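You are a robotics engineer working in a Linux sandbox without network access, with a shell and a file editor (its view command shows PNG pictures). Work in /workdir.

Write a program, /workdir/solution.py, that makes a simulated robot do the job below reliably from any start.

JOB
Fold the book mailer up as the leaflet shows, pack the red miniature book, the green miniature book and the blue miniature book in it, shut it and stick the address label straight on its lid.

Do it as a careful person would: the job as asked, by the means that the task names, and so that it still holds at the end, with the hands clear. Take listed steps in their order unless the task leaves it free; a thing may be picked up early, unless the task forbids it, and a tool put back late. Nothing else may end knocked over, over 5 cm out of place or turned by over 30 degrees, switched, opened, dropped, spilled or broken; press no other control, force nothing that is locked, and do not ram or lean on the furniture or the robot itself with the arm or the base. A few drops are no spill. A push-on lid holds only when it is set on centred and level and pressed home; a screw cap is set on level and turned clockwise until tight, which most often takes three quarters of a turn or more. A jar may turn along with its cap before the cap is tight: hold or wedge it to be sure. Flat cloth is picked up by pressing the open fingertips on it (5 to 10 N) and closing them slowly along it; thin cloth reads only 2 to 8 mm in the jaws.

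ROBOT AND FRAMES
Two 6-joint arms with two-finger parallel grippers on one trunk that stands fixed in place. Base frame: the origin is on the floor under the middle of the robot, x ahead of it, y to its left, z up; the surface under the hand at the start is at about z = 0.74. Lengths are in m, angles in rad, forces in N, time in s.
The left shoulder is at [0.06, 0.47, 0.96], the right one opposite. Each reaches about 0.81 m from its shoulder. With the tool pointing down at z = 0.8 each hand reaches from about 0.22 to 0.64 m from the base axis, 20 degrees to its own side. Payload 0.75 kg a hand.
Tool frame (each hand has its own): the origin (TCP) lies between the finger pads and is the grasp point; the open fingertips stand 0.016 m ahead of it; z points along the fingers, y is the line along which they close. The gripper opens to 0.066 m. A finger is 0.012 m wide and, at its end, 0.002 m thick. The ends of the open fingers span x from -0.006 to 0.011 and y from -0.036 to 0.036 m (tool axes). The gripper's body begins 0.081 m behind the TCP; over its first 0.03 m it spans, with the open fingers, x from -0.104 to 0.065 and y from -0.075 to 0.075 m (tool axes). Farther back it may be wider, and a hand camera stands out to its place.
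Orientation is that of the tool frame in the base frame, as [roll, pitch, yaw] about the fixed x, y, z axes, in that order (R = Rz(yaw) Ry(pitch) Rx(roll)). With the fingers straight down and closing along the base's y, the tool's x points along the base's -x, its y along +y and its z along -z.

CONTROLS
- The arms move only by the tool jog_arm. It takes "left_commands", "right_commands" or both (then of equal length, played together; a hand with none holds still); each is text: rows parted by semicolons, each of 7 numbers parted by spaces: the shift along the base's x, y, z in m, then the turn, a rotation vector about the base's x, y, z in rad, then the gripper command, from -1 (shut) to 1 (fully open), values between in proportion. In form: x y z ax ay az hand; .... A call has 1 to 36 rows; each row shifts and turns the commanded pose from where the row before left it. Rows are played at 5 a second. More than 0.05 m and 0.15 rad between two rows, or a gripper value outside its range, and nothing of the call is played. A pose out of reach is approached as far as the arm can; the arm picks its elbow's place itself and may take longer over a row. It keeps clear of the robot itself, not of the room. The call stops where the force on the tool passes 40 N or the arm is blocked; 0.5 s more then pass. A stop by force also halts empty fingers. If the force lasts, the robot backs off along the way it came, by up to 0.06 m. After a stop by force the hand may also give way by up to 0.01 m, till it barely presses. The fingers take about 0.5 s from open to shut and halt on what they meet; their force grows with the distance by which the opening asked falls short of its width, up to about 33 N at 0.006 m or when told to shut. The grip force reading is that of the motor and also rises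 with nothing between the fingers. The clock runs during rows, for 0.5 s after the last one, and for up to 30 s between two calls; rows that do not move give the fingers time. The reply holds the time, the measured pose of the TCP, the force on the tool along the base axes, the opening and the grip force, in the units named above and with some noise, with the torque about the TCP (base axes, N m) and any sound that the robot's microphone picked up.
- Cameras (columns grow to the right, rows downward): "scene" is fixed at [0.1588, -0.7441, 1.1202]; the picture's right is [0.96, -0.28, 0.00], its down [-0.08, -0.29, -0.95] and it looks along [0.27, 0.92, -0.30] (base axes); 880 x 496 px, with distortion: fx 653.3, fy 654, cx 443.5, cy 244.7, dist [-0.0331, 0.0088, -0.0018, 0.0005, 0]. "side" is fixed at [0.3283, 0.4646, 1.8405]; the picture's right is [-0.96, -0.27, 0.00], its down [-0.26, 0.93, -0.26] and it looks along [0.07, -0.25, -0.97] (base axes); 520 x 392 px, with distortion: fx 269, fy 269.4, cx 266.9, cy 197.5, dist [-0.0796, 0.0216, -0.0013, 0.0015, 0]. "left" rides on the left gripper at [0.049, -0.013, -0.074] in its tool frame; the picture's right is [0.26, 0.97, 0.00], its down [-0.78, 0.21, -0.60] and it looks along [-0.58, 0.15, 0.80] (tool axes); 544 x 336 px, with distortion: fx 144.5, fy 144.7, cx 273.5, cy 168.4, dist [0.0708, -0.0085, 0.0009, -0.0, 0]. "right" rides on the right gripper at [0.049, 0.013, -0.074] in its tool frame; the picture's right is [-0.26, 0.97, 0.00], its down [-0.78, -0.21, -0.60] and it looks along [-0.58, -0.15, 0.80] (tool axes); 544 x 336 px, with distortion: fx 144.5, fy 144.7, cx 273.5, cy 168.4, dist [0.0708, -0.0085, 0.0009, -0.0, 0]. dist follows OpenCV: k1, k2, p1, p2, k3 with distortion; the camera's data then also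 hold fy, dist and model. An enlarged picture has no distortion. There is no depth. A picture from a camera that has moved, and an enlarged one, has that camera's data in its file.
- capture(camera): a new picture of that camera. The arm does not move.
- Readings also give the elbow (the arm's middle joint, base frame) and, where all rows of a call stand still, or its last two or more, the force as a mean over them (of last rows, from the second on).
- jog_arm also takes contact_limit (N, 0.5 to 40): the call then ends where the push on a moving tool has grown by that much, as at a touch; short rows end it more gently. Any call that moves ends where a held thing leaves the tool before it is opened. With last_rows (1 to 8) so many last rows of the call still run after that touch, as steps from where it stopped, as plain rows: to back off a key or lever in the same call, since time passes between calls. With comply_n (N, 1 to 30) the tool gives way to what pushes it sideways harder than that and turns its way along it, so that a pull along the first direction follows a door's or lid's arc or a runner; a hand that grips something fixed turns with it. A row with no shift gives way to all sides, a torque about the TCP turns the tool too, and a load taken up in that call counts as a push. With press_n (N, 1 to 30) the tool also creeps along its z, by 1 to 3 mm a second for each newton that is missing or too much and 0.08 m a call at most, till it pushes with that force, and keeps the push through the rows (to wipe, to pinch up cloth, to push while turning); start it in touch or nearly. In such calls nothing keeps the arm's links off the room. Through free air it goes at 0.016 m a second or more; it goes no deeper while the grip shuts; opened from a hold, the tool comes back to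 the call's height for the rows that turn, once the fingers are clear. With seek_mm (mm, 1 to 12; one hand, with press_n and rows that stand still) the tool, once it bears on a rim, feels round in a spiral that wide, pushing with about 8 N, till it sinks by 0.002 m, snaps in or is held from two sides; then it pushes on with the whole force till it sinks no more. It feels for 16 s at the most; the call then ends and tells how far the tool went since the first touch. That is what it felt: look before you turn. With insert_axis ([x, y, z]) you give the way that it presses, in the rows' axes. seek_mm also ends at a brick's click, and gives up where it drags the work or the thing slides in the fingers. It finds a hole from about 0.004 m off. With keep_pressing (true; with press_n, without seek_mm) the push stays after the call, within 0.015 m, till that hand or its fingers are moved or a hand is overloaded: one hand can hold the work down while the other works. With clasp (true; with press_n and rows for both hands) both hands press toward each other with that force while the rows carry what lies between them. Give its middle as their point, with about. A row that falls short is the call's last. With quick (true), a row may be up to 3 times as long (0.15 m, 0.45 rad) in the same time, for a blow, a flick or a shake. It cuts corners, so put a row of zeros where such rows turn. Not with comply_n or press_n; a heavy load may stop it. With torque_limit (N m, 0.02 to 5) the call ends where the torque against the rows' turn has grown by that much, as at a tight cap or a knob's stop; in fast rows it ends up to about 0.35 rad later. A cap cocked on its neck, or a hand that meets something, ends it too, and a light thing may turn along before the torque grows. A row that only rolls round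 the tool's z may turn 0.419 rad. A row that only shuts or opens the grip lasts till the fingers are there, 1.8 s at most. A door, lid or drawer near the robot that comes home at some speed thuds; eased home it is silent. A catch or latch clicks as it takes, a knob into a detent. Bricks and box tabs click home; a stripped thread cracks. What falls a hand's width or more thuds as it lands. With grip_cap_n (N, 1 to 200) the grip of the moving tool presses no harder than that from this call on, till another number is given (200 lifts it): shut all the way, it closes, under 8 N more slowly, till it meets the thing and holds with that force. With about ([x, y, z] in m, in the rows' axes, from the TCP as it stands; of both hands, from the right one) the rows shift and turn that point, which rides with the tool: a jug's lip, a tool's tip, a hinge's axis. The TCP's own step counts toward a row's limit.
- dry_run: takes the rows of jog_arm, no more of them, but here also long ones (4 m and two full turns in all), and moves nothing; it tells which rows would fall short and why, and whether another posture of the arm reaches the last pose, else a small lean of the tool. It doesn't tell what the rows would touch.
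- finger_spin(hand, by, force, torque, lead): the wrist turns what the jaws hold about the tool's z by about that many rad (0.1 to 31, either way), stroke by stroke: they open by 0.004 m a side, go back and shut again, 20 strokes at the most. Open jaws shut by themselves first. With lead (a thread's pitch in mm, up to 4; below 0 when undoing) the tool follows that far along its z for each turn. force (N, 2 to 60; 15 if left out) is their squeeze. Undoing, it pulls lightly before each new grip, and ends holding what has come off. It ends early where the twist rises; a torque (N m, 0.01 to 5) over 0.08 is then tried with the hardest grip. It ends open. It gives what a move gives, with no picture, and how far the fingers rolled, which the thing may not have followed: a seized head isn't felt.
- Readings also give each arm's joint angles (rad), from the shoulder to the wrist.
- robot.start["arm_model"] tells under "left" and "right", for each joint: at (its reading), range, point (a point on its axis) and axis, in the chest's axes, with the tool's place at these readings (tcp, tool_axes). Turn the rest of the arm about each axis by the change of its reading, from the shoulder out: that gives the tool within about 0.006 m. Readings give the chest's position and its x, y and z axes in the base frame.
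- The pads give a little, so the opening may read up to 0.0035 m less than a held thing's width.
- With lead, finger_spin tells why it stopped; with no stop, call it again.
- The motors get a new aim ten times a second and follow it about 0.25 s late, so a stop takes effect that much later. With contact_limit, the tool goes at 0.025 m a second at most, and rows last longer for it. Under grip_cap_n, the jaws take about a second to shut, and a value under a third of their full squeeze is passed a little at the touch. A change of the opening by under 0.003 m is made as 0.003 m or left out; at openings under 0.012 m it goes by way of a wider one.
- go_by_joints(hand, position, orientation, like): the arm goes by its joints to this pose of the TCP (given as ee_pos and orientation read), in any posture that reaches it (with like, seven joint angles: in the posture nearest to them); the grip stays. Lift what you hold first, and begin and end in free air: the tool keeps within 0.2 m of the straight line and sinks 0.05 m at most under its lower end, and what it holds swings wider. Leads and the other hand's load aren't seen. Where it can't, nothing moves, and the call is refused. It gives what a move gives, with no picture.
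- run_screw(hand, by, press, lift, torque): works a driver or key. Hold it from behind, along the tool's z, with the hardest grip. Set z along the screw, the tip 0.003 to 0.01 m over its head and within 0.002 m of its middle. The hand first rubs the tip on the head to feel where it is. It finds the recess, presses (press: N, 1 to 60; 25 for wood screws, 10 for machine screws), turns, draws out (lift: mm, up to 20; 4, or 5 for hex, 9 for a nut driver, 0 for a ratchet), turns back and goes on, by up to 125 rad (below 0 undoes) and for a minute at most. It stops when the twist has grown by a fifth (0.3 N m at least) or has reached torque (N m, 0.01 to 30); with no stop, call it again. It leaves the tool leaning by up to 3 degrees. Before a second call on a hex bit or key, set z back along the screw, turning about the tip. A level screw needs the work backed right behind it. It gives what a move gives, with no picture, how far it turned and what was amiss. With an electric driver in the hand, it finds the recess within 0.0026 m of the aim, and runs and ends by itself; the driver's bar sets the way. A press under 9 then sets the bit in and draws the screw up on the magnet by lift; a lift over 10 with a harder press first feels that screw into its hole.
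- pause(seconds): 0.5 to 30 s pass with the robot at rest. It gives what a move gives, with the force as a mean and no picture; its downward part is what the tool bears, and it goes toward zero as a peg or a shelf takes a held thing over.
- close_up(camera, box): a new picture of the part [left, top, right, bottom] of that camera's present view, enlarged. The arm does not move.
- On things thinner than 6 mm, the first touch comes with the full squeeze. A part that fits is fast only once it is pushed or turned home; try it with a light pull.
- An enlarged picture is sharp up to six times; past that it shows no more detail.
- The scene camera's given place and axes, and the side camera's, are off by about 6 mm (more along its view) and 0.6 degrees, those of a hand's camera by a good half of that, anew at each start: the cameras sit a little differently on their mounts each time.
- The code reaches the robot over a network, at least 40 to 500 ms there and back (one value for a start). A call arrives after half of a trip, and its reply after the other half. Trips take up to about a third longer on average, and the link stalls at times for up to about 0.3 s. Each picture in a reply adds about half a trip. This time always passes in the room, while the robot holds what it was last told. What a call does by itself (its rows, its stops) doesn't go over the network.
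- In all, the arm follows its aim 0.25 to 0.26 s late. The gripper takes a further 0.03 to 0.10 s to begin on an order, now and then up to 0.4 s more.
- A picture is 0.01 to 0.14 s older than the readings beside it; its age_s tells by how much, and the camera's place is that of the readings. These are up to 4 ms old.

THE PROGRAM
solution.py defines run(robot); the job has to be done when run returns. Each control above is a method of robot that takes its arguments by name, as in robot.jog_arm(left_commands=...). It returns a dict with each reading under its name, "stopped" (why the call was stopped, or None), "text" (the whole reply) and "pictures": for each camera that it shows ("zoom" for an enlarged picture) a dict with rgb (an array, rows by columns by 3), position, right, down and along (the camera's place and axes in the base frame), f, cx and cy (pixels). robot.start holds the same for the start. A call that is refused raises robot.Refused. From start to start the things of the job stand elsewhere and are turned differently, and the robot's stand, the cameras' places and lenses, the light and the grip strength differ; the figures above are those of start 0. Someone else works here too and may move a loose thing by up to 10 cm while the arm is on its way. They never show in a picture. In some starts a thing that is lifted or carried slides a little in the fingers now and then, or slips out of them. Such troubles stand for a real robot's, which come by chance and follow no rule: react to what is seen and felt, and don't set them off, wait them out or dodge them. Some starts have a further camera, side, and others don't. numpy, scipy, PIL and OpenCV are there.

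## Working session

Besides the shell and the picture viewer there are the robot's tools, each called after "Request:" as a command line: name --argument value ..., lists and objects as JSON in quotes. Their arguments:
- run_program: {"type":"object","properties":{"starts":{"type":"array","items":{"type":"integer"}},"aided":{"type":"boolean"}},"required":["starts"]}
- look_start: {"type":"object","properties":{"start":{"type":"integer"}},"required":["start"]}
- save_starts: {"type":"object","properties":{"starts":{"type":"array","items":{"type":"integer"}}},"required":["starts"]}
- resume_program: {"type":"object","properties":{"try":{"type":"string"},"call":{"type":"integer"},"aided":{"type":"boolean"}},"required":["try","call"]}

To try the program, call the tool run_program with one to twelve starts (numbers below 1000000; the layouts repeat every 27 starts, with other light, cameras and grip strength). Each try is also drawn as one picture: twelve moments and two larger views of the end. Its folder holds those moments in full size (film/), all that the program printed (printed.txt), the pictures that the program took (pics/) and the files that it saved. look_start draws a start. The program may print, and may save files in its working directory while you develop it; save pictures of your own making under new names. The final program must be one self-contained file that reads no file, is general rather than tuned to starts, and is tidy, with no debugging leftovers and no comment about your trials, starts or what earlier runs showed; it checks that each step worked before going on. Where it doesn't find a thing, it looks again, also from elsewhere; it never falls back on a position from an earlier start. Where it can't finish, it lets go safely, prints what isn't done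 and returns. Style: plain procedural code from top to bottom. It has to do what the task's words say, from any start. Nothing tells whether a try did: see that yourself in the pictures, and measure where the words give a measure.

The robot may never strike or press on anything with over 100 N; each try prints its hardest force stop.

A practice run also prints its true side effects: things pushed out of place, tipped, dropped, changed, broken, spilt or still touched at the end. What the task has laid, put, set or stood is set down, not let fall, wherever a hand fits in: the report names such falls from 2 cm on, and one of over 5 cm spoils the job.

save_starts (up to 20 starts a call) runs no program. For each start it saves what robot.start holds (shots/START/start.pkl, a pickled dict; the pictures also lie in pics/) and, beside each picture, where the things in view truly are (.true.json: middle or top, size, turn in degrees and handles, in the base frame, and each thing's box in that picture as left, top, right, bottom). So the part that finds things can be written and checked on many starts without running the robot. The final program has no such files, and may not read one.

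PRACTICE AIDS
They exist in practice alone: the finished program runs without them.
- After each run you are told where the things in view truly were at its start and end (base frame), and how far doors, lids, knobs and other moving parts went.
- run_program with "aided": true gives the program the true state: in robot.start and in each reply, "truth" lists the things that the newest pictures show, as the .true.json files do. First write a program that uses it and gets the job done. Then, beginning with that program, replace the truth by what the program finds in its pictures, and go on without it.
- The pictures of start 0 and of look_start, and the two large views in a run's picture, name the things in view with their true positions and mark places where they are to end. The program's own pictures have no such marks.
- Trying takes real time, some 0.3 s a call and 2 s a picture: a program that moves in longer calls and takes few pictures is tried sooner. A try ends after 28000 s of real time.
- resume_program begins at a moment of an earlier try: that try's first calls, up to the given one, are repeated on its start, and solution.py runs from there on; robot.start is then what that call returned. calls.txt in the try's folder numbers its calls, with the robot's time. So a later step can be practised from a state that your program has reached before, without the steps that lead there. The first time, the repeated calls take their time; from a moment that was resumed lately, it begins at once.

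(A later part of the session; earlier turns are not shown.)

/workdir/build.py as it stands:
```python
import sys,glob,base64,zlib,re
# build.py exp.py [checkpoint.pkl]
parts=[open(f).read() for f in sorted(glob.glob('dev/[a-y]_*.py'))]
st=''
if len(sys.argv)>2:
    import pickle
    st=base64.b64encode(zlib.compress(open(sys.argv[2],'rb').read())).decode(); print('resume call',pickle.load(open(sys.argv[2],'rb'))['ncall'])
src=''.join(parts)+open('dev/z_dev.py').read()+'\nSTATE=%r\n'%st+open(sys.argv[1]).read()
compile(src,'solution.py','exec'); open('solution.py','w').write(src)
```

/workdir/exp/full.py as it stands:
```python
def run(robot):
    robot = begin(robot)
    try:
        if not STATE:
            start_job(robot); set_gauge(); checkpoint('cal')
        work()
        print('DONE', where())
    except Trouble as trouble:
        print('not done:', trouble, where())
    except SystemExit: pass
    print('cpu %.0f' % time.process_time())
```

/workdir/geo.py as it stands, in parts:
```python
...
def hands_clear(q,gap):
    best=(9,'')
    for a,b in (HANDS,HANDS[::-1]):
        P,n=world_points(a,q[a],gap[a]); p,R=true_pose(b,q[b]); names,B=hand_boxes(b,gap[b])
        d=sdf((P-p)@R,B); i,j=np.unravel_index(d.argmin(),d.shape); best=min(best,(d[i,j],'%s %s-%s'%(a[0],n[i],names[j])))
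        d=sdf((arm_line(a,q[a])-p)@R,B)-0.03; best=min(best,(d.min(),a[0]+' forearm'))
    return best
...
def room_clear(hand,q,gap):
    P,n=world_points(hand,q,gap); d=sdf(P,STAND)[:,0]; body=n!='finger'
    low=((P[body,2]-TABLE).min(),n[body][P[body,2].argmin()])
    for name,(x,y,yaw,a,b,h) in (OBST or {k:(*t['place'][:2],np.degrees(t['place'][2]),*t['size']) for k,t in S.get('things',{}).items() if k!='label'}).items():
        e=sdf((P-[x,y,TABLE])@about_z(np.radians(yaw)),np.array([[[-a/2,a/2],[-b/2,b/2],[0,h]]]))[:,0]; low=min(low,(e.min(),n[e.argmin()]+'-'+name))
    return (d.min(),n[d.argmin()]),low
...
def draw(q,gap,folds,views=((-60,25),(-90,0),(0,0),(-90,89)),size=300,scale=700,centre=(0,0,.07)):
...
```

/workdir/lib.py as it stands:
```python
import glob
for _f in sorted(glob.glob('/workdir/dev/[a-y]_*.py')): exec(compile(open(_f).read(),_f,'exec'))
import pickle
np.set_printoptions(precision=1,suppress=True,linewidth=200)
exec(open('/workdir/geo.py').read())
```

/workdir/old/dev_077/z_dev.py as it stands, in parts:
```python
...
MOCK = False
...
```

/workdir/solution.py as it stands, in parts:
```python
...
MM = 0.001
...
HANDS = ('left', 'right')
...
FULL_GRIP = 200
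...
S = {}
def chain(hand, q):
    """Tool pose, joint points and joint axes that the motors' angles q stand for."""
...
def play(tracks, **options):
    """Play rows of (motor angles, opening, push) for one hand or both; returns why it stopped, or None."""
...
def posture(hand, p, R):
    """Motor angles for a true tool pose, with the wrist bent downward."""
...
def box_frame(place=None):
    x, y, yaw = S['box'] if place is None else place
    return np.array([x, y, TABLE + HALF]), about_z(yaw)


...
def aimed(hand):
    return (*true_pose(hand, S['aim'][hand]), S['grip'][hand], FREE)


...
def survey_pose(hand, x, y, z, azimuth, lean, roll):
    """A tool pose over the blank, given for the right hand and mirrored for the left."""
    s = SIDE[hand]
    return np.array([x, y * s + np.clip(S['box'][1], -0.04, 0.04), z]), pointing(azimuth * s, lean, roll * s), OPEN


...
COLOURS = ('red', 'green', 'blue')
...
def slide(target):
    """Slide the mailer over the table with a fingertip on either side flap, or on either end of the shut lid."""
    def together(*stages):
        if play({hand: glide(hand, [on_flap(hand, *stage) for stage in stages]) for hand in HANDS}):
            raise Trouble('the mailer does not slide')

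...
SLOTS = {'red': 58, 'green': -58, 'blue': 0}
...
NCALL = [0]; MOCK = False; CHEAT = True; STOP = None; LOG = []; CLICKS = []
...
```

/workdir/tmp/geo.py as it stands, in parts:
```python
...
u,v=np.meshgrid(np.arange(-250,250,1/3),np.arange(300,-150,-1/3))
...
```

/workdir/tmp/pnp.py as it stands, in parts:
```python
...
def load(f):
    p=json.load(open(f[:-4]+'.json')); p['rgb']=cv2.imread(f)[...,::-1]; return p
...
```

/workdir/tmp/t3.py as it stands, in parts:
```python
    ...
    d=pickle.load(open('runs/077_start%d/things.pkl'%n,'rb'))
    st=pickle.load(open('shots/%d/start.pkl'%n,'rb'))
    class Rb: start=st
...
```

```bash
cd /workdir && cat mock.py geo.py tmp/feas.py | head -330
```

```text
# python3 mock.py : runs solution.py kinematically; reports reach, wrist conditioning, clearances for each play()
import sys,traceback
G={'__name__':'sol'}; exec(compile(open('solution.py').read(),'solution.py','exec'),G); exec(open('geo.py').read(),G); globals().update(G)
FR=[]; V='-v' in sys.argv
def line():
    f=[x for x in traceback.extract_stack() if x.filename=='solution.py' and x.name not in('go','mv','<lambda>','move','settle')]
    return '%s:%d'%(f[-1].name,f[-1].lineno)
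def fplay(tracks,**o):
    n=max(len(r) for r in tracks.values()); w={}
    def low(k,v): w[k]=min(w.get(k,(9,'')),v)
    for k in range(n):
        for h,rows in tracks.items():
            q,gap,push=rows[min(k,len(rows)-1)]
            low('jump '+h,(-np.abs(q-S['aim'][h]).max(),'')); low('wrist '+h,(abs(q[4]),''))
            S['aim'][h]=q; S['q'][h]=q.copy(); S['grip'][h]=gap; S['push'][h]=push; S['command'][h]=S['read'][h]=chain(h,q)[:2]; S['reply'][h+'_finger_gap']=max(gap,.004)
            if k%2==0 or k==n-1:
                a,b=room_clear(h,q,gap); low('stand '+h,a); low('table '+h,b)
        if (k==n-1 or k%3==0 and all(r[0][2] is FREE for r in tracks.values())) and S.get('folds'):
            for h in HANDS:
                for name,v in panel_clear(h,S['q'][h],S['grip'][h],S['folds']).items(): low('card '+h,(v[1],name))
        if k%2==0 or k==n-1: low('hands',min(hands_clear(S['q'],S['grip']),hands_clear({h:S['q'][h]+levers(h,S['q'][h])@S['push'][h]/STIFFNESS for h in HANDS},S['grip'])))
    lim={'jump':-0.3,'wrist':0.25,'stand':0.025,'table':0.008,'hands':0.02,'card':0.004}
    bad=['%s %d %s'%(k,v[0]*(57.3 if k[0] in 'jw' else 1000),v[1]) for k,v in w.items() if v[0]<lim[k.split()[0]]]
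    S['reply']['clock']+=n*0.2+0.8
    if bad or V: print(len(FR),line(),n,'; '.join(bad),*([h[0]+str(np.degrees(S['q'][h]).round().astype(int).tolist()) for h in tracks] if V else []))
    FR.append((line(),dict(S['q']),dict(S['grip']),dict(S.get('folds',{})),S['box'].copy()))
def fjump(h,q): S['aim'][h]=q; S['q'][h]=q.copy(); S['command'][h]=S['read'][h]=chain(h,q)[:2]
class Any(dict):
    def __missing__(s,k): return np.zeros(3) if 'force' in k and 'wrist' in k or 'moment' in k else 50.0
class Rb:
    start=Any(); Refused=Exception
    def __getattr__(s,n): return lambda **k: Any(text='',stopped=None)
G.update(play=fplay,jump=fjump,settle=lambda *a,**k:None,look=lambda *a,**k:None,zoom_at=lambda *a,**k:None,angles=lambda *a,**k:Any(),checkpoint=lambda *a:None,MOCK=True)
if '-q' in sys.argv: G['print']=lambda *a,**k:None
try: G['run'](Rb())
except Exception: traceback.print_exc(limit=-3)
print('time',S['reply']['clock']-50)
pick=[int(a) for a in sys.argv[1:] if a.lstrip('-').isdigit()]
if pick:
    ims=[]
    for i in pick:
        S['box']=FR[i][4]; ims.append(draw(*FR[i][1:4]))
    cv2.imwrite('tmp/a.png',np.vstack(ims))
# hand geometry + clearances (dev only); needs lib.py exec'd
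import itertools
def hand_boxes(hand,gap):
    g=gap/MM/2; cy=13*SIDE[hand]
    b={'rail':(-20,20,-77,77,-98,-73),'plate':(-33,33,-77,77,-98,-92),'cam':(44,65,cy-12,cy+12,-90,-68),'camarm':(20,60,cy-6,cy+6,-100,-85),
       'mount':(-112,-35,-25,25,-135,-96),'body':(-35,33,-40,40,-165,-98),'wrist':(-25,25,-32,32,-225,-165)}
    for s in (-1,1):
        for k,(z0,z1) in enumerate(((8,17),(0,8),(-10,0),(-20,-10),(-32,-20),(-45,-32),(-73,-45))):
            d=16-z0; y0,y1=g+0.087*(16-z1),g+min(26,1.5+0.466*d)
            b['f%d%d'%(s,k)]=(max(-27,-1.3-0.42*d),min(28,8.7+0.32*d),*sorted((s*y0,s*y1)),z0,z1)
    return list(b),np.array(list(b.values())).reshape(-1,3,2)*MM
def finger_points(gap):
    g=gap/MM/2; P=[]
    for s in (-1,1):
        for z in np.r_[17,np.arange(14,-73,-3.)]:
            d=17-z
            for x in np.linspace(max(-27,-1.3-0.42*d),min(28,8.7+0.32*d),3):
                P+=[(x,s*(g+0.087*d),z),(x,s*(g+min(26,1.5+0.466*d)),z)]
    return np.array(P)*MM
_G=np.array([c for c in itertools.product((0,.25,.5,.75,1),repeat=3) if sum(x in(0,1) for x in c)>=2])
def hand_points(hand,gap):
    names,B=hand_boxes(hand,gap); k=[i for i,n in enumerate(names) if n[0]!='f']
    P=(B[k,None,:,0]+_G[None]*(B[k,None,:,1]-B[k,None,:,0])).reshape(-1,3); F=finger_points(gap)
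    return np.r_[P,F],np.array([names[i] for i in k for _ in _G]+['finger']*len(F))
def sdf(P,B):
    d=np.maximum(B[None,:,:,0]-P[:,None],P[:,None]-B[None,:,:,1])
    return np.linalg.norm(np.maximum(d,0),axis=2)+np.minimum(d.max(2),0)
def world_points(hand,q,gap):
    p,R=true_pose(hand,q); P,n=hand_points(hand,gap); return p+P@R.T,n
def arm_line(hand,q):
    pts=chain(hand,q)[2]; return pts[2]+np.linspace(0,1,12)[:,None]*(pts[4]-pts[2])
def hands_clear(q,gap):
    best=(9,'')
    for a,b in (HANDS,HANDS[::-1]):
        P,n=world_points(a,q[a],gap[a]); p,R=true_pose(b,q[b]); names,B=hand_boxes(b,gap[b])
        d=sdf((P-p)@R,B); i,j=np.unravel_index(d.argmin(),d.shape); best=min(best,(d[i,j],'%s %s-%s'%(a[0],n[i],names[j])))
        d=sdf((arm_line(a,q[a])-p)@R,B)-0.03; best=min(best,(d.min(),a[0]+' forearm'))
    return best
OBST={}
STAND=np.array([[[-.5,.17],[-.7,.7],[0,.83]]])
def room_clear(hand,q,gap):
    P,n=world_points(hand,q,gap); d=sdf(P,STAND)[:,0]; body=n!='finger'
    low=((P[body,2]-TABLE).min(),n[body][P[body,2].argmin()])
    for name,(x,y,yaw,a,b,h) in (OBST or {k:(*t['place'][:2],np.degrees(t['place'][2]),*t['size']) for k,t in S.get('things',{}).items() if k!='label'}).items():
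        e=sdf((P-[x,y,TABLE])@about_z(np.radians(yaw)),np.array([[[-a/2,a/2],[-b/2,b/2],[0,h]]]))[:,0]; low=min(low,(e.min(),n[e.argmin()]+'-'+name))
    return (d.min(),n[d.argmin()]),low
def _grid(O):
    x,y=np.meshgrid(np.arange(O[:,0].min(),O[:,0].max(),.007),np.arange(O[:,1].min(),O[:,1].max(),.007)); P=np.c_[x.ravel(),y.ravel()]
    P=P[[cv2.pointPolygonTest((O/MM).astype('f4'),tuple(p/MM),False)>0 for p in P]]
    E=[a+(b-a)*f for a,b in zip(O,np.roll(O,-1,0)) for f in np.arange(0,1,.005/np.linalg.norm(b-a))]
    P=np.r_[P,E]; return np.c_[P,0*P[:,0]]
GRID={k:_grid(p['outline']) for k,p in PANELS.items()}
def panel_clear(hand,q,gap,folds,only=None):
    """per panel: (distance of fingers, distance of body)"""
    p,Q=true_pose(hand,q); names,Bx=hand_boxes(hand,gap); fin=np.array([n[0]=='f' for n in names]); o,B=box_frame(); out={}
    for name,(R,t) in panel_frames(folds).items():
        if only is not None and name not in only: continue
        d=sdf(((GRID[name]@R.T+t)@B.T+o-p)@Q,Bx).min(0)-HALF; out[name]=(d[fin].min(),d[~fin].min())
    return out
def raised(f): return [k for k,(R,t) in panel_frames(f).items() if R[2,2]<0.999 or abs(t[2])>1e-4]
def draw(q,gap,folds,views=((-60,25),(-90,0),(0,0),(-90,89)),size=300,scale=700,centre=(0,0,.07)):
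    o,B=box_frame(); faces=[]
    for name,(R,t) in panel_frames(folds).items():
        O=PANELS[name]['outline']; faces.append((np.c_[O,0*O[:,0]]@R.T+t,(110,170,215),0))
    for h in q:
        p,R=true_pose(h,q[h]); names,Bx=hand_boxes(h,gap[h]); col=(200,120,60) if h=='left' else (80,80,200)
        for b in Bx:
            for ax in range(3):
                for s in (0,1):
                    i,j=[k for k in range(3) if k!=ax]; C=np.zeros((4,3)); C[:,ax]=b[ax,s]; C[:,i]=b[i,[0,1,1,0]]; C[:,j]=b[j,[0,0,1,1]]
                    faces.append(((p+C@R.T-o)@B,col,1))
    ims=[]
    for az,el in views:
        a,e=np.radians([az,el]); w=np.array([np.cos(a)*np.cos(e),np.sin(a)*np.cos(e),np.sin(e)]); r=np.array([-np.sin(a),np.cos(a),0]); u=np.cross(w,r)
        im=np.full((size,size,3),255,'u1')
        for F,col,k in sorted(faces,key=lambda f:(f[0]@w).mean()):
            X=np.round((np.c_[(F-centre)@r,-(F-centre)@u]*scale+size/2)*8).astype('i4'); ov=im.copy(); cv2.fillPoly(ov,[X],col,cv2.LINE_AA,3); im=cv2.addWeighted(ov,.55,im,.45,0); cv2.polylines(im,[X],True,(40,40,40),1,cv2.LINE_AA,3)
        ims.append(im)
    return np.hstack(ims)
def reach(hand,t):
    p,R=t[:2]; d=np.linalg.norm(p-0.2*R[:,2]-S['model'][hand]['point'][1])
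    try: q=np.degrees(posture(hand,p,R)).round().astype(int).tolist()
    except Trouble: q=None
    return '%.3f %s'%(d,q)
def search(hand,gen,score,n=400,top=6,seed=0):
    rng=np.random.default_rng(seed); out=[]
    def ev(x):
        t=gen(*x)
        try: q=posture(hand,*t[:2])
        except Trouble: return None
        if np.linalg.norm(t[0]-0.2*t[1][:,2]-S['model'][hand]['point'][1])>0.585 or q[4]<0.3 or abs(q[5])>2.8: return None
        a,b=room_clear(hand,q,t[2]); return min(score(q,t[2]),a[0]-0.012,b[0]+0.01),q
    lo,hi=np.array(gen.range,float).T
    for i in range(n):
        x=rng.uniform(lo,hi) if i<n*.6 or not out else np.clip(sorted(out,key=lambda o:-o[0])[rng.integers(min(5,len(out)))][1]+rng.normal(size=len(lo))*(hi-lo)*.07,lo,hi)
        r=ev(x.round())
        if r: out.append((r[0],x.round(),r[1]))
    for s,x,q in sorted(out,key=lambda o:-o[0])[:top]: print('%.0f'%(s*1000),x.astype(int).tolist(),np.degrees(q).round().astype(int).tolist())
def clear_of(hand,q,gap,foldsets,skip=()):
    return min(min(v) for f in foldsets for k,v in panel_clear(hand,q,gap,f,raised(f)).items() if k not in skip)
def versus(hand,q,gap,others):
    return min(hands_clear({hand:q,OTHER[hand]:posture(OTHER[hand],*t[:2])},{hand:gap,OTHER[hand]:t[2]})[0] for t in others)
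def parts_clear(hand,q,gap,folds,finger=0,touch=()):
    """least clearance (m, what) to the card; the working finger (0: both) may touch the named panels"""
    p,Q=true_pose(hand,q); names,Bx=hand_boxes(hand,gap); o,B=box_frame(); best=(9,'')
    work=np.array([n[0]=='f' and (finger==0 or (n[1]=='-')==(finger*SIDE[hand]<0)) for n in names]); fin=np.array([n[0]=='f' for n in names]); up=raised(folds)
    for name,(R,t) in panel_frames(folds).items():
        d=sdf(((GRID[name]@R.T+t)@B.T+o-p)@Q,Bx).min(0)-HALF
        if name in touch: d[work]=9
        if name not in up: d[fin]=9
        best=min(best,(d.min(),names[d.argmin()]+'/'+name))
    return best
def own(hand,f):
    sw=(lambda k:k) if hand=='right' else (lambda k:k.replace('right','X').replace('left','right').replace('X','left'))
    return {sw(k):v for k,v in f.items()} if isinstance(f,dict) else [sw(k) for k in f]
def rate(hand,steps,other=None):
    """steps: (pose, folds, finger, touch) in own-side names; other: pose(s) of the other hand"""
    worst=(9,''); q=None; oq=[(posture(OTHER[hand],*t[:2]),t[2]) for t in other or []]
    for k,(t,f,fin,touch) in enumerate(steps):
        try: q=posture(hand,*t[:2])
        except Trouble: return (-1,'reach %d'%k),None
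        a,b=room_clear(hand,q,t[2]); c=parts_clear(hand,q,t[2],own(hand,f),fin,own(hand,touch))
        L=[(a[0]-0.015,'stand '+a[1]),(b[0],'low '+b[1]),c,(0.6-np.linalg.norm(t[0]-0.2*t[1][:,2]-S['model'][hand]['point'][1]),'far'),((q[4]-0.25)*0.15,'wrist'),((2.95-abs(q[5]))*0.1,'twist'),((1.75-abs(q[3]))*0.1,'roll')]
        for qq,g in oq: d=hands_clear({hand:q,OTHER[hand]:qq},{hand:t[2],OTHER[hand]:g}); L.append((d[0]-0.015,d[1]))
        m=min(L); worst=min(worst,(m[0],'%s @%d'%(m[1],k)))
    return worst,q
def best(hands,gen,ranges,n=250,top=3,seed=0,other=None):
    rng=np.random.default_rng(seed); lo,hi=np.array(ranges,float).T; out=[]
    for i in range(n):
        x=rng.uniform(lo,hi) if i<n*.35 else np.clip(out[rng.integers(min(4,len(out)))][1]+rng.normal(size=len(lo))*(hi-lo)*(.12 if i<n*.7 else .05),lo,hi)
        x=x.round(); w=(9,'')
        for h in hands:
            r,q=rate(h,gen(h,*x),other(OTHER[h]) if other else None); w=min(w,(r[0],h[0]+' '+r[1]))
            if out and len(out)>4 and w[0]<out[4][0][0]: break
        out.append((w,x)); out.sort(key=lambda o:-o[0][0])
    for w,x in out[:top]: print('%.0f'%(w[0]*1000),w[1],x.astype(int).tolist())
    return out[0][1]
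exec(open('/workdir/lib.py').read()); import json,sys
S.update(pickle.load(open('runs/008_start15/ck_cal.pkl','rb')))
OUT=pickle.load(open('tmp/stages.pkl','rb'))
def ease(hand,p,R):
    sh=S['model'][hand]['point'][1]; z=R[...,2]; w=p-.2*z-sh; D=np.linalg.norm(w,axis=-1); L1,L2=.306,.3
    rad=unit(w*[1,1,0]); el=np.arcsin(w[...,2]/D)+np.arccos(np.clip((L1**2+D**2-L2**2)/(2*L1*D),-1,1))
    E=L1*(np.cos(el)[...,None]*rad+np.sin(el)[...,None]*UP); f=unit(w-E)
    bend=np.degrees(np.arccos((f*z).sum(-1))); n=unit(cross(f,z)); tw=np.degrees(np.arccos(np.clip((n*R[...,1]).sum(-1),-1,1)))
    return dict(far=.59-D,shoulder=(68-(78.7-np.degrees(el)))*.004,wrist=(bend-12)*.002,twist=(172-tw)*.002)
def things(n):
    T={}
    for f in glob.glob('shots/%d/pics/*.true.json'%n):
        for t in json.load(open(f))['things']:
            if 'centre' in t: T[(t['name'],tuple(t['centre']))]=t
    T=list(T.values()); L=[t for t in T if t['name']=='address label'][0]; K=sorted([t for t in T if t['name']=='miniature book'],key=lambda t:tuple(t['centre']))
    yaw=np.radians(L['yaw']); c=np.array(L['centre']); out={'feeder':dict(place=np.r_[(c+about_z(yaw)@[0,.043,0])[:2],yaw],size=np.array([.12,.118,.075])),'label':dict(place=np.r_[c[:2],yaw],size=np.array([.06,.08,.076]))}
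    C=np.array([t['centre'][:2] for t in K]); d=np.linalg.svd(C-C.mean(0))[2][0]
    out['board']=dict(place=np.r_[C.mean(0),np.arctan2(d[1],d[0])+np.pi/2],size=np.array([.12,.32,.012]))
    for i,t in enumerate(K): out['book%d'%i]=dict(place=np.r_[t['centre'][:2],np.radians(t['yaw'])],size=np.array([.054,.078,.028]))
    m=[t for t in T if t['name']=='book mailer'][0]
    return out,np.r_[m['centre'][:2],np.radians(m['yaw'])]
PL=np.stack(np.meshgrid(np.arange(.30,.481,.01),np.arange(-.1,.221,.01),np.radians(np.arange(-125,-54,5)),indexing='ij'),-1).reshape(-1,3)
Bs=Rotation.from_euler('z',PL[:,2:]).as_matrix(); Os=np.c_[PL[:,:2],np.full(len(PL),TABLE+HALF)]
def stage_points(name):
    rec,folds=OUT[name]; P=[]
    for h,p,R,gap in rec:
        f=FINGER_BALLS+[0,gap/2,0,0]; L=np.r_[f,f*[1,-1,1,1],HAND_BALLS]; P.append(np.c_[p+L[:,:3]@R.T,L[:,3]])
    P=np.concatenate(P); P=P[P[:,2]-P[:,3]<.11]; P=P[np.unique((P/.012).round(),axis=0,return_index=True)[1]]
    C=np.concatenate([np.c_[PANELS[k]['outline'],0*PANELS[k]['outline'][:,0]]@R.T+t for k,(R,t) in panel_frames(folds).items()]+[np.c_[np.outer(np.linspace(0,1,8),a)+np.outer(np.linspace(1,0,8),b),np.zeros(8)]@R.T+t for k,(R,t) in panel_frames(folds).items() for a,b in zip(PANELS[k]['outline'],np.roll(PANELS[k]['outline'],-1,0))])
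    C=C[np.unique((C/.012).round(),axis=0,return_index=True)[1]]
    return P,C
def free(name):
    rec,folds=OUT[name]; m={}
    for h,p,R,gap in rec:
        for k,v in ease(h,Os+Bs@p,Bs@R).items(): m[h[0]+' '+k]=np.minimum(m.get(h[0]+' '+k,9),v)
    P,C=stage_points(name); W=np.einsum('nij,kj->nki',Bs,P[:,:3])+Os[:,None]
    m['stand']=(to_thing(W,ROBOT_STAND)-P[:,3]).min(1)-.012
    return m
def obst(name,T,sel):
    P,C=stage_points(name); W=np.einsum('nij,kj->nki',Bs[sel],P[:,:3])+Os[sel,None]; V=np.einsum('nij,kj->nki',Bs[sel],C)+Os[sel,None]; m={}
    for k,t in T.items(): m['h-'+k]=(to_thing(W,t)-P[:,3]).min(1); m['c-'+k]=to_thing(V,t).min(1)
    return m
def show(x): return '%3.0f %3.0f %4.0f'%(x[0]*1000,x[1]*1000,np.degrees(x[2]))
if __name__=='__main__':
  TH=[things(n)[0] for n in range(27)]
  for name in OUT:
    m=free(name); tot=np.min(list(m.values()),0); i=tot.argmax(); ok=tot>0
    print('%-13s best %.0f at %s'%(name,tot[i]*1000,show(PL[i])),sorted(m,key=lambda k:m[k][i])[:3],'ok x %.2f..%.2f y %.2f..%.2f yaw %.0f..%.0f'%(*np.c_[PL[ok].min(0),PL[ok].max(0)].ravel()*[1,1,1,1,57.3,57.3],) if ok.any() else '')
    sel=tot>min(-.01,tot[i]-.02); res=[]
    for T in TH:
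        o=obst(name,T,sel); t=np.minimum(tot[sel],np.min(list(o.values()),0)); res.append(t.max()*1000)
    print('      ',' '.join('%3.0f'%r for r in res))
```

```bash
cd /workdir && cp mock.py old/mock_old.py && cat > mock.py <<'EOF'
# python3 mock.py START [-v] [-q]: runs solution.py kinematically on a layout; reports reach, clearances for each play()
import sys,traceback,json,glob,time
G={'__name__':'sol'}; exec(compile(open('solution.py').read(),'solution.py','exec'),G); exec(open('geo.py').read(),G); globals().update(G)
N=int(sys.argv[1]); V='-v' in sys.argv; C='-c' in sys.argv
def layout(n):
    T={}
    for f in glob.glob('shots/%d/pics/*.true.json'%n):
        for t in json.load(open(f))['things']:
            if 'centre' in t: T[(t['name'],tuple(t['centre']))]=t
    T=list(T.values()); pl=lambda t:np.r_[t['centre'][:2],np.radians(t['yaw'])]
    K=[t for t in T if t['name']=='miniature book']
    return pl([t for t in T if t['name']=='book mailer'][0]),pl([t for t in T if t['name']=='address label'][0]),[pl(t) for t in K]
BOX,LAB,BOOKS=layout(N); FR=[]; HELD={}
def line():
    f=[x for x in traceback.extract_stack() if x.filename=='solution.py' and x.name not in('go','<lambda>','move','settle','follow','together')]
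    return '%s:%d'%(f[-1].name,f[-1].lineno)
def fplay(tracks,**o):
    n=max(len(r) for r in tracks.values()); w={}
    def low(k,v): w[k]=min(w.get(k,(9,'')),v)
    for k in range(n):
        for h,rows in tracks.items():
            q,gap,push=rows[min(k,len(rows)-1)]
            low('jump '+h,(-np.abs(q-S['aim'][h]).max(),'')); low('wrist '+h,(abs(q[4]),''))
            S['aim'][h]=q; S['q'][h]=q.copy(); S['grip'][h]=gap; S['push'][h]=push; S['command'][h]=S['read'][h]=chain(h,q)[:2]
            S['reply'][h+'_finger_gap']=max(gap,.052 if S['cap'][h]==14 else .004)
            if C and (k%3==0 or k==n-1):
                a,b=room_clear(h,q,gap); low('stand '+h,a); low('table '+h,b)
        if C and (k%3==0 or k==n-1): low('hands',hands_clear(S['q'],S['grip']))
    lim={'jump':-0.3,'wrist':0.17,'stand':0.015,'table':0.004,'hands':0.012}
    bad=['%s %d %s'%(k,v[0]*(57.3 if k[0] in 'jw' else 1000),v[1]) for k,v in w.items() if v[0]<lim[k.split()[0]]]
    S['reply']['clock']+=n*0.2+0.8; NCALL[0]+=1
    if bad or V: print('     ',len(FR),line(),n,'; '.join(bad),*([h[0]+str(np.degrees(S['q'][h]).round().astype(int).tolist()) for h in tracks] if V else []))
    FR.append((line(),dict(S['q']),dict(S['grip']),dict(S.get('folds',{})),S['box'].copy()))
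def fjump(h,q): S['aim'][h]=q; S['q'][h]=q.copy(); S['command'][h]=S['read'][h]=chain(h,q)[:2]
def fsurvey():
    S['box']=BOX
    for hand in HANDS: fjump(hand,posture(hand,*survey_pose(hand,0.33,-0.22,0.96,40,5,0)[:2]))
def frect(pics,colour,size,z,middle,reach):
    if colour=='white': return LAB
    if S['cap']['left']==FULL_GRIP and colour not in S['things'] and 'board' in S['things'] and np.linalg.norm(aimed('left')[0][:2]-S['box'][:2])<.08:
        return np.r_[(box_frame()[0]+box_frame()[1][:,0]*SLOTS[colour]*MM)[:2],S['box'][2]]
    return BOOKS[COLOURS.index(colour)]
class Rb:
    start=pickle.load(open('shots/%d/start.pkl'%N,'rb')); Refused=ZeroDivisionError
G.update(play=fplay,jump=fjump,settle=lambda *a,**k:None,look=lambda *a,**k:None,survey=fsurvey,find_rectangle=frect,set_gauge=lambda:None,checkpoint=lambda *a:None,MOCK=True)
if '-q' in sys.argv: G['print']=lambda *a,**k:None
try: G['run'](Rb())
except Exception: traceback.print_exc(limit=-4)
print('time',S['reply']['clock'])
pick=[int(a) for a in sys.argv[2:] if a.lstrip('-').isdigit()]
if pick:
    ims=[]
    for i in pick:
        S['box']=FR[i][4]; ims.append(draw(*FR[i][1:4]))
    cv2.imwrite('tmp/a.png',np.vstack(ims))
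EOF
python3 build.py exp/full.py && time python3 mock.py 15 -c
```

```text
>> raise the back wall [3, 7s] 338,37,-91 
   plan back_stances right 17 [350.  50. -90.]
   plan back_stances right 17 None
>> raise the front wall [28, 67s] 350,50,-90 B=35 RW=9
   plan front_stances right 17 [440.  60. -85.]
   plan front_stances right 17 None
>> fold the left back ear in [61, 153s] 440,60,-85 B=80 F=83 LBE=-13 LFE=-12 LW=-15 L=5 RBE=-13 RFE=-12 RW=9
   plan ear_stances left 22 None
>> fold the left front ear in [69, 177s] 440,60,-85 B=84 F=90 LBE=100 LFE=-12 LW=-15 L=5 RBE=-13 RFE=-12 RW=9
   plan ear_stances left 24 None
>> raise the left wall [74, 190s] 440,60,-85 B=84 F=90 LBE=100 LFE=100 LW=-15 L=5 RBE=-13 RFE=-12 RW=9
   plan raise_stances left 32 None
>> roll the left wall in [81, 211s] 440,60,-85 B=84 F=90 LBE=100 LFE=100 LO=50 LT=35 LW=-15 L=5 RBE=-13 RFE=-12 RW=9
   plan roll_stances left 32 None
   squeezed 4.0
>> fold the right back ear in [104, 264s] 440,60,-85 B=90 F=90 LW=-15 RBE=-13 RFE=-12 RW=9
   plan ear_stances right 20 [420. 160. -90.]
   plan ear_stances right 20 None
>> fold the right front ear in [115, 295s] 420,160,-90 B=90 F=90 LW=-15 RBE=100 RFE=-12 RW=9
   plan ear_stances right 20 None
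>> raise the right wall [120, 308s] 420,160,-90 B=90 F=90 LW=-15 RBE=100 RFE=100 RW=9
   plan raise_stances right 20 None
>> roll the right wall in [127, 329s] 420,160,-90 B=90 F=90 LW=-15 RBE=100 RFE=100 RO=50 RT=35 RW=9
   plan roll_stances right 21 [390.  90. -90.]
   plan roll_stances right 21 None
   squeezed 4.0
>> pack the red book [147, 375s] 390,90,-90 B=90 F=90 LW=-15 RW=9
   plan pack_stances left 49 None
   grip red 52.0
   packed red [58. -0.  0.]
>> pack the green book [162, 414s] 390,90,-90 B=90 F=90 LW=-15 RW=9
   plan pack_stances left 49 None
   grip green 52.0
   packed green [-58.   0.   0.]
>> pack the blue book [177, 456s] 390,90,-90 B=90 F=90 LW=-15 RW=9
   plan pack_stances left 49 None
   grip blue 52.0
   packed blue [0. 0. 0.]
>> fold the left wing in [189, 493s] 390,90,-90 B=90 F=90 LW=-15 RW=9
   plan wing_stances left 27 None
>> fold the right wing in [201, 531s] 390,90,-90 B=90 F=90 LW=102 RW=9
   plan wing_stances right 35 None
>> shut the lid [212, 564s] 390,90,-90 B=90 F=90 LW=102 RW=102
   plan lid_stances left 24 None
>> stick the label on [237, 642s] 390,90,-90 B=90 F=90 LW=90 L=90 RW=90 T=90
   plan label_stances right 24 None
   label grip 176 -0.21
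      239 take_label:2000 6 table right 1 finger-feeder
      240 take_label:2002 9 table right 0 finger-feeder
DONE 390,90,-90 B=90 F=90 LW=90 L=90 RW=90 T=90
cpu 50
time 718.1999999999995
real	0m50.168s
user	0m48.473s
sys	0m1.735s
```

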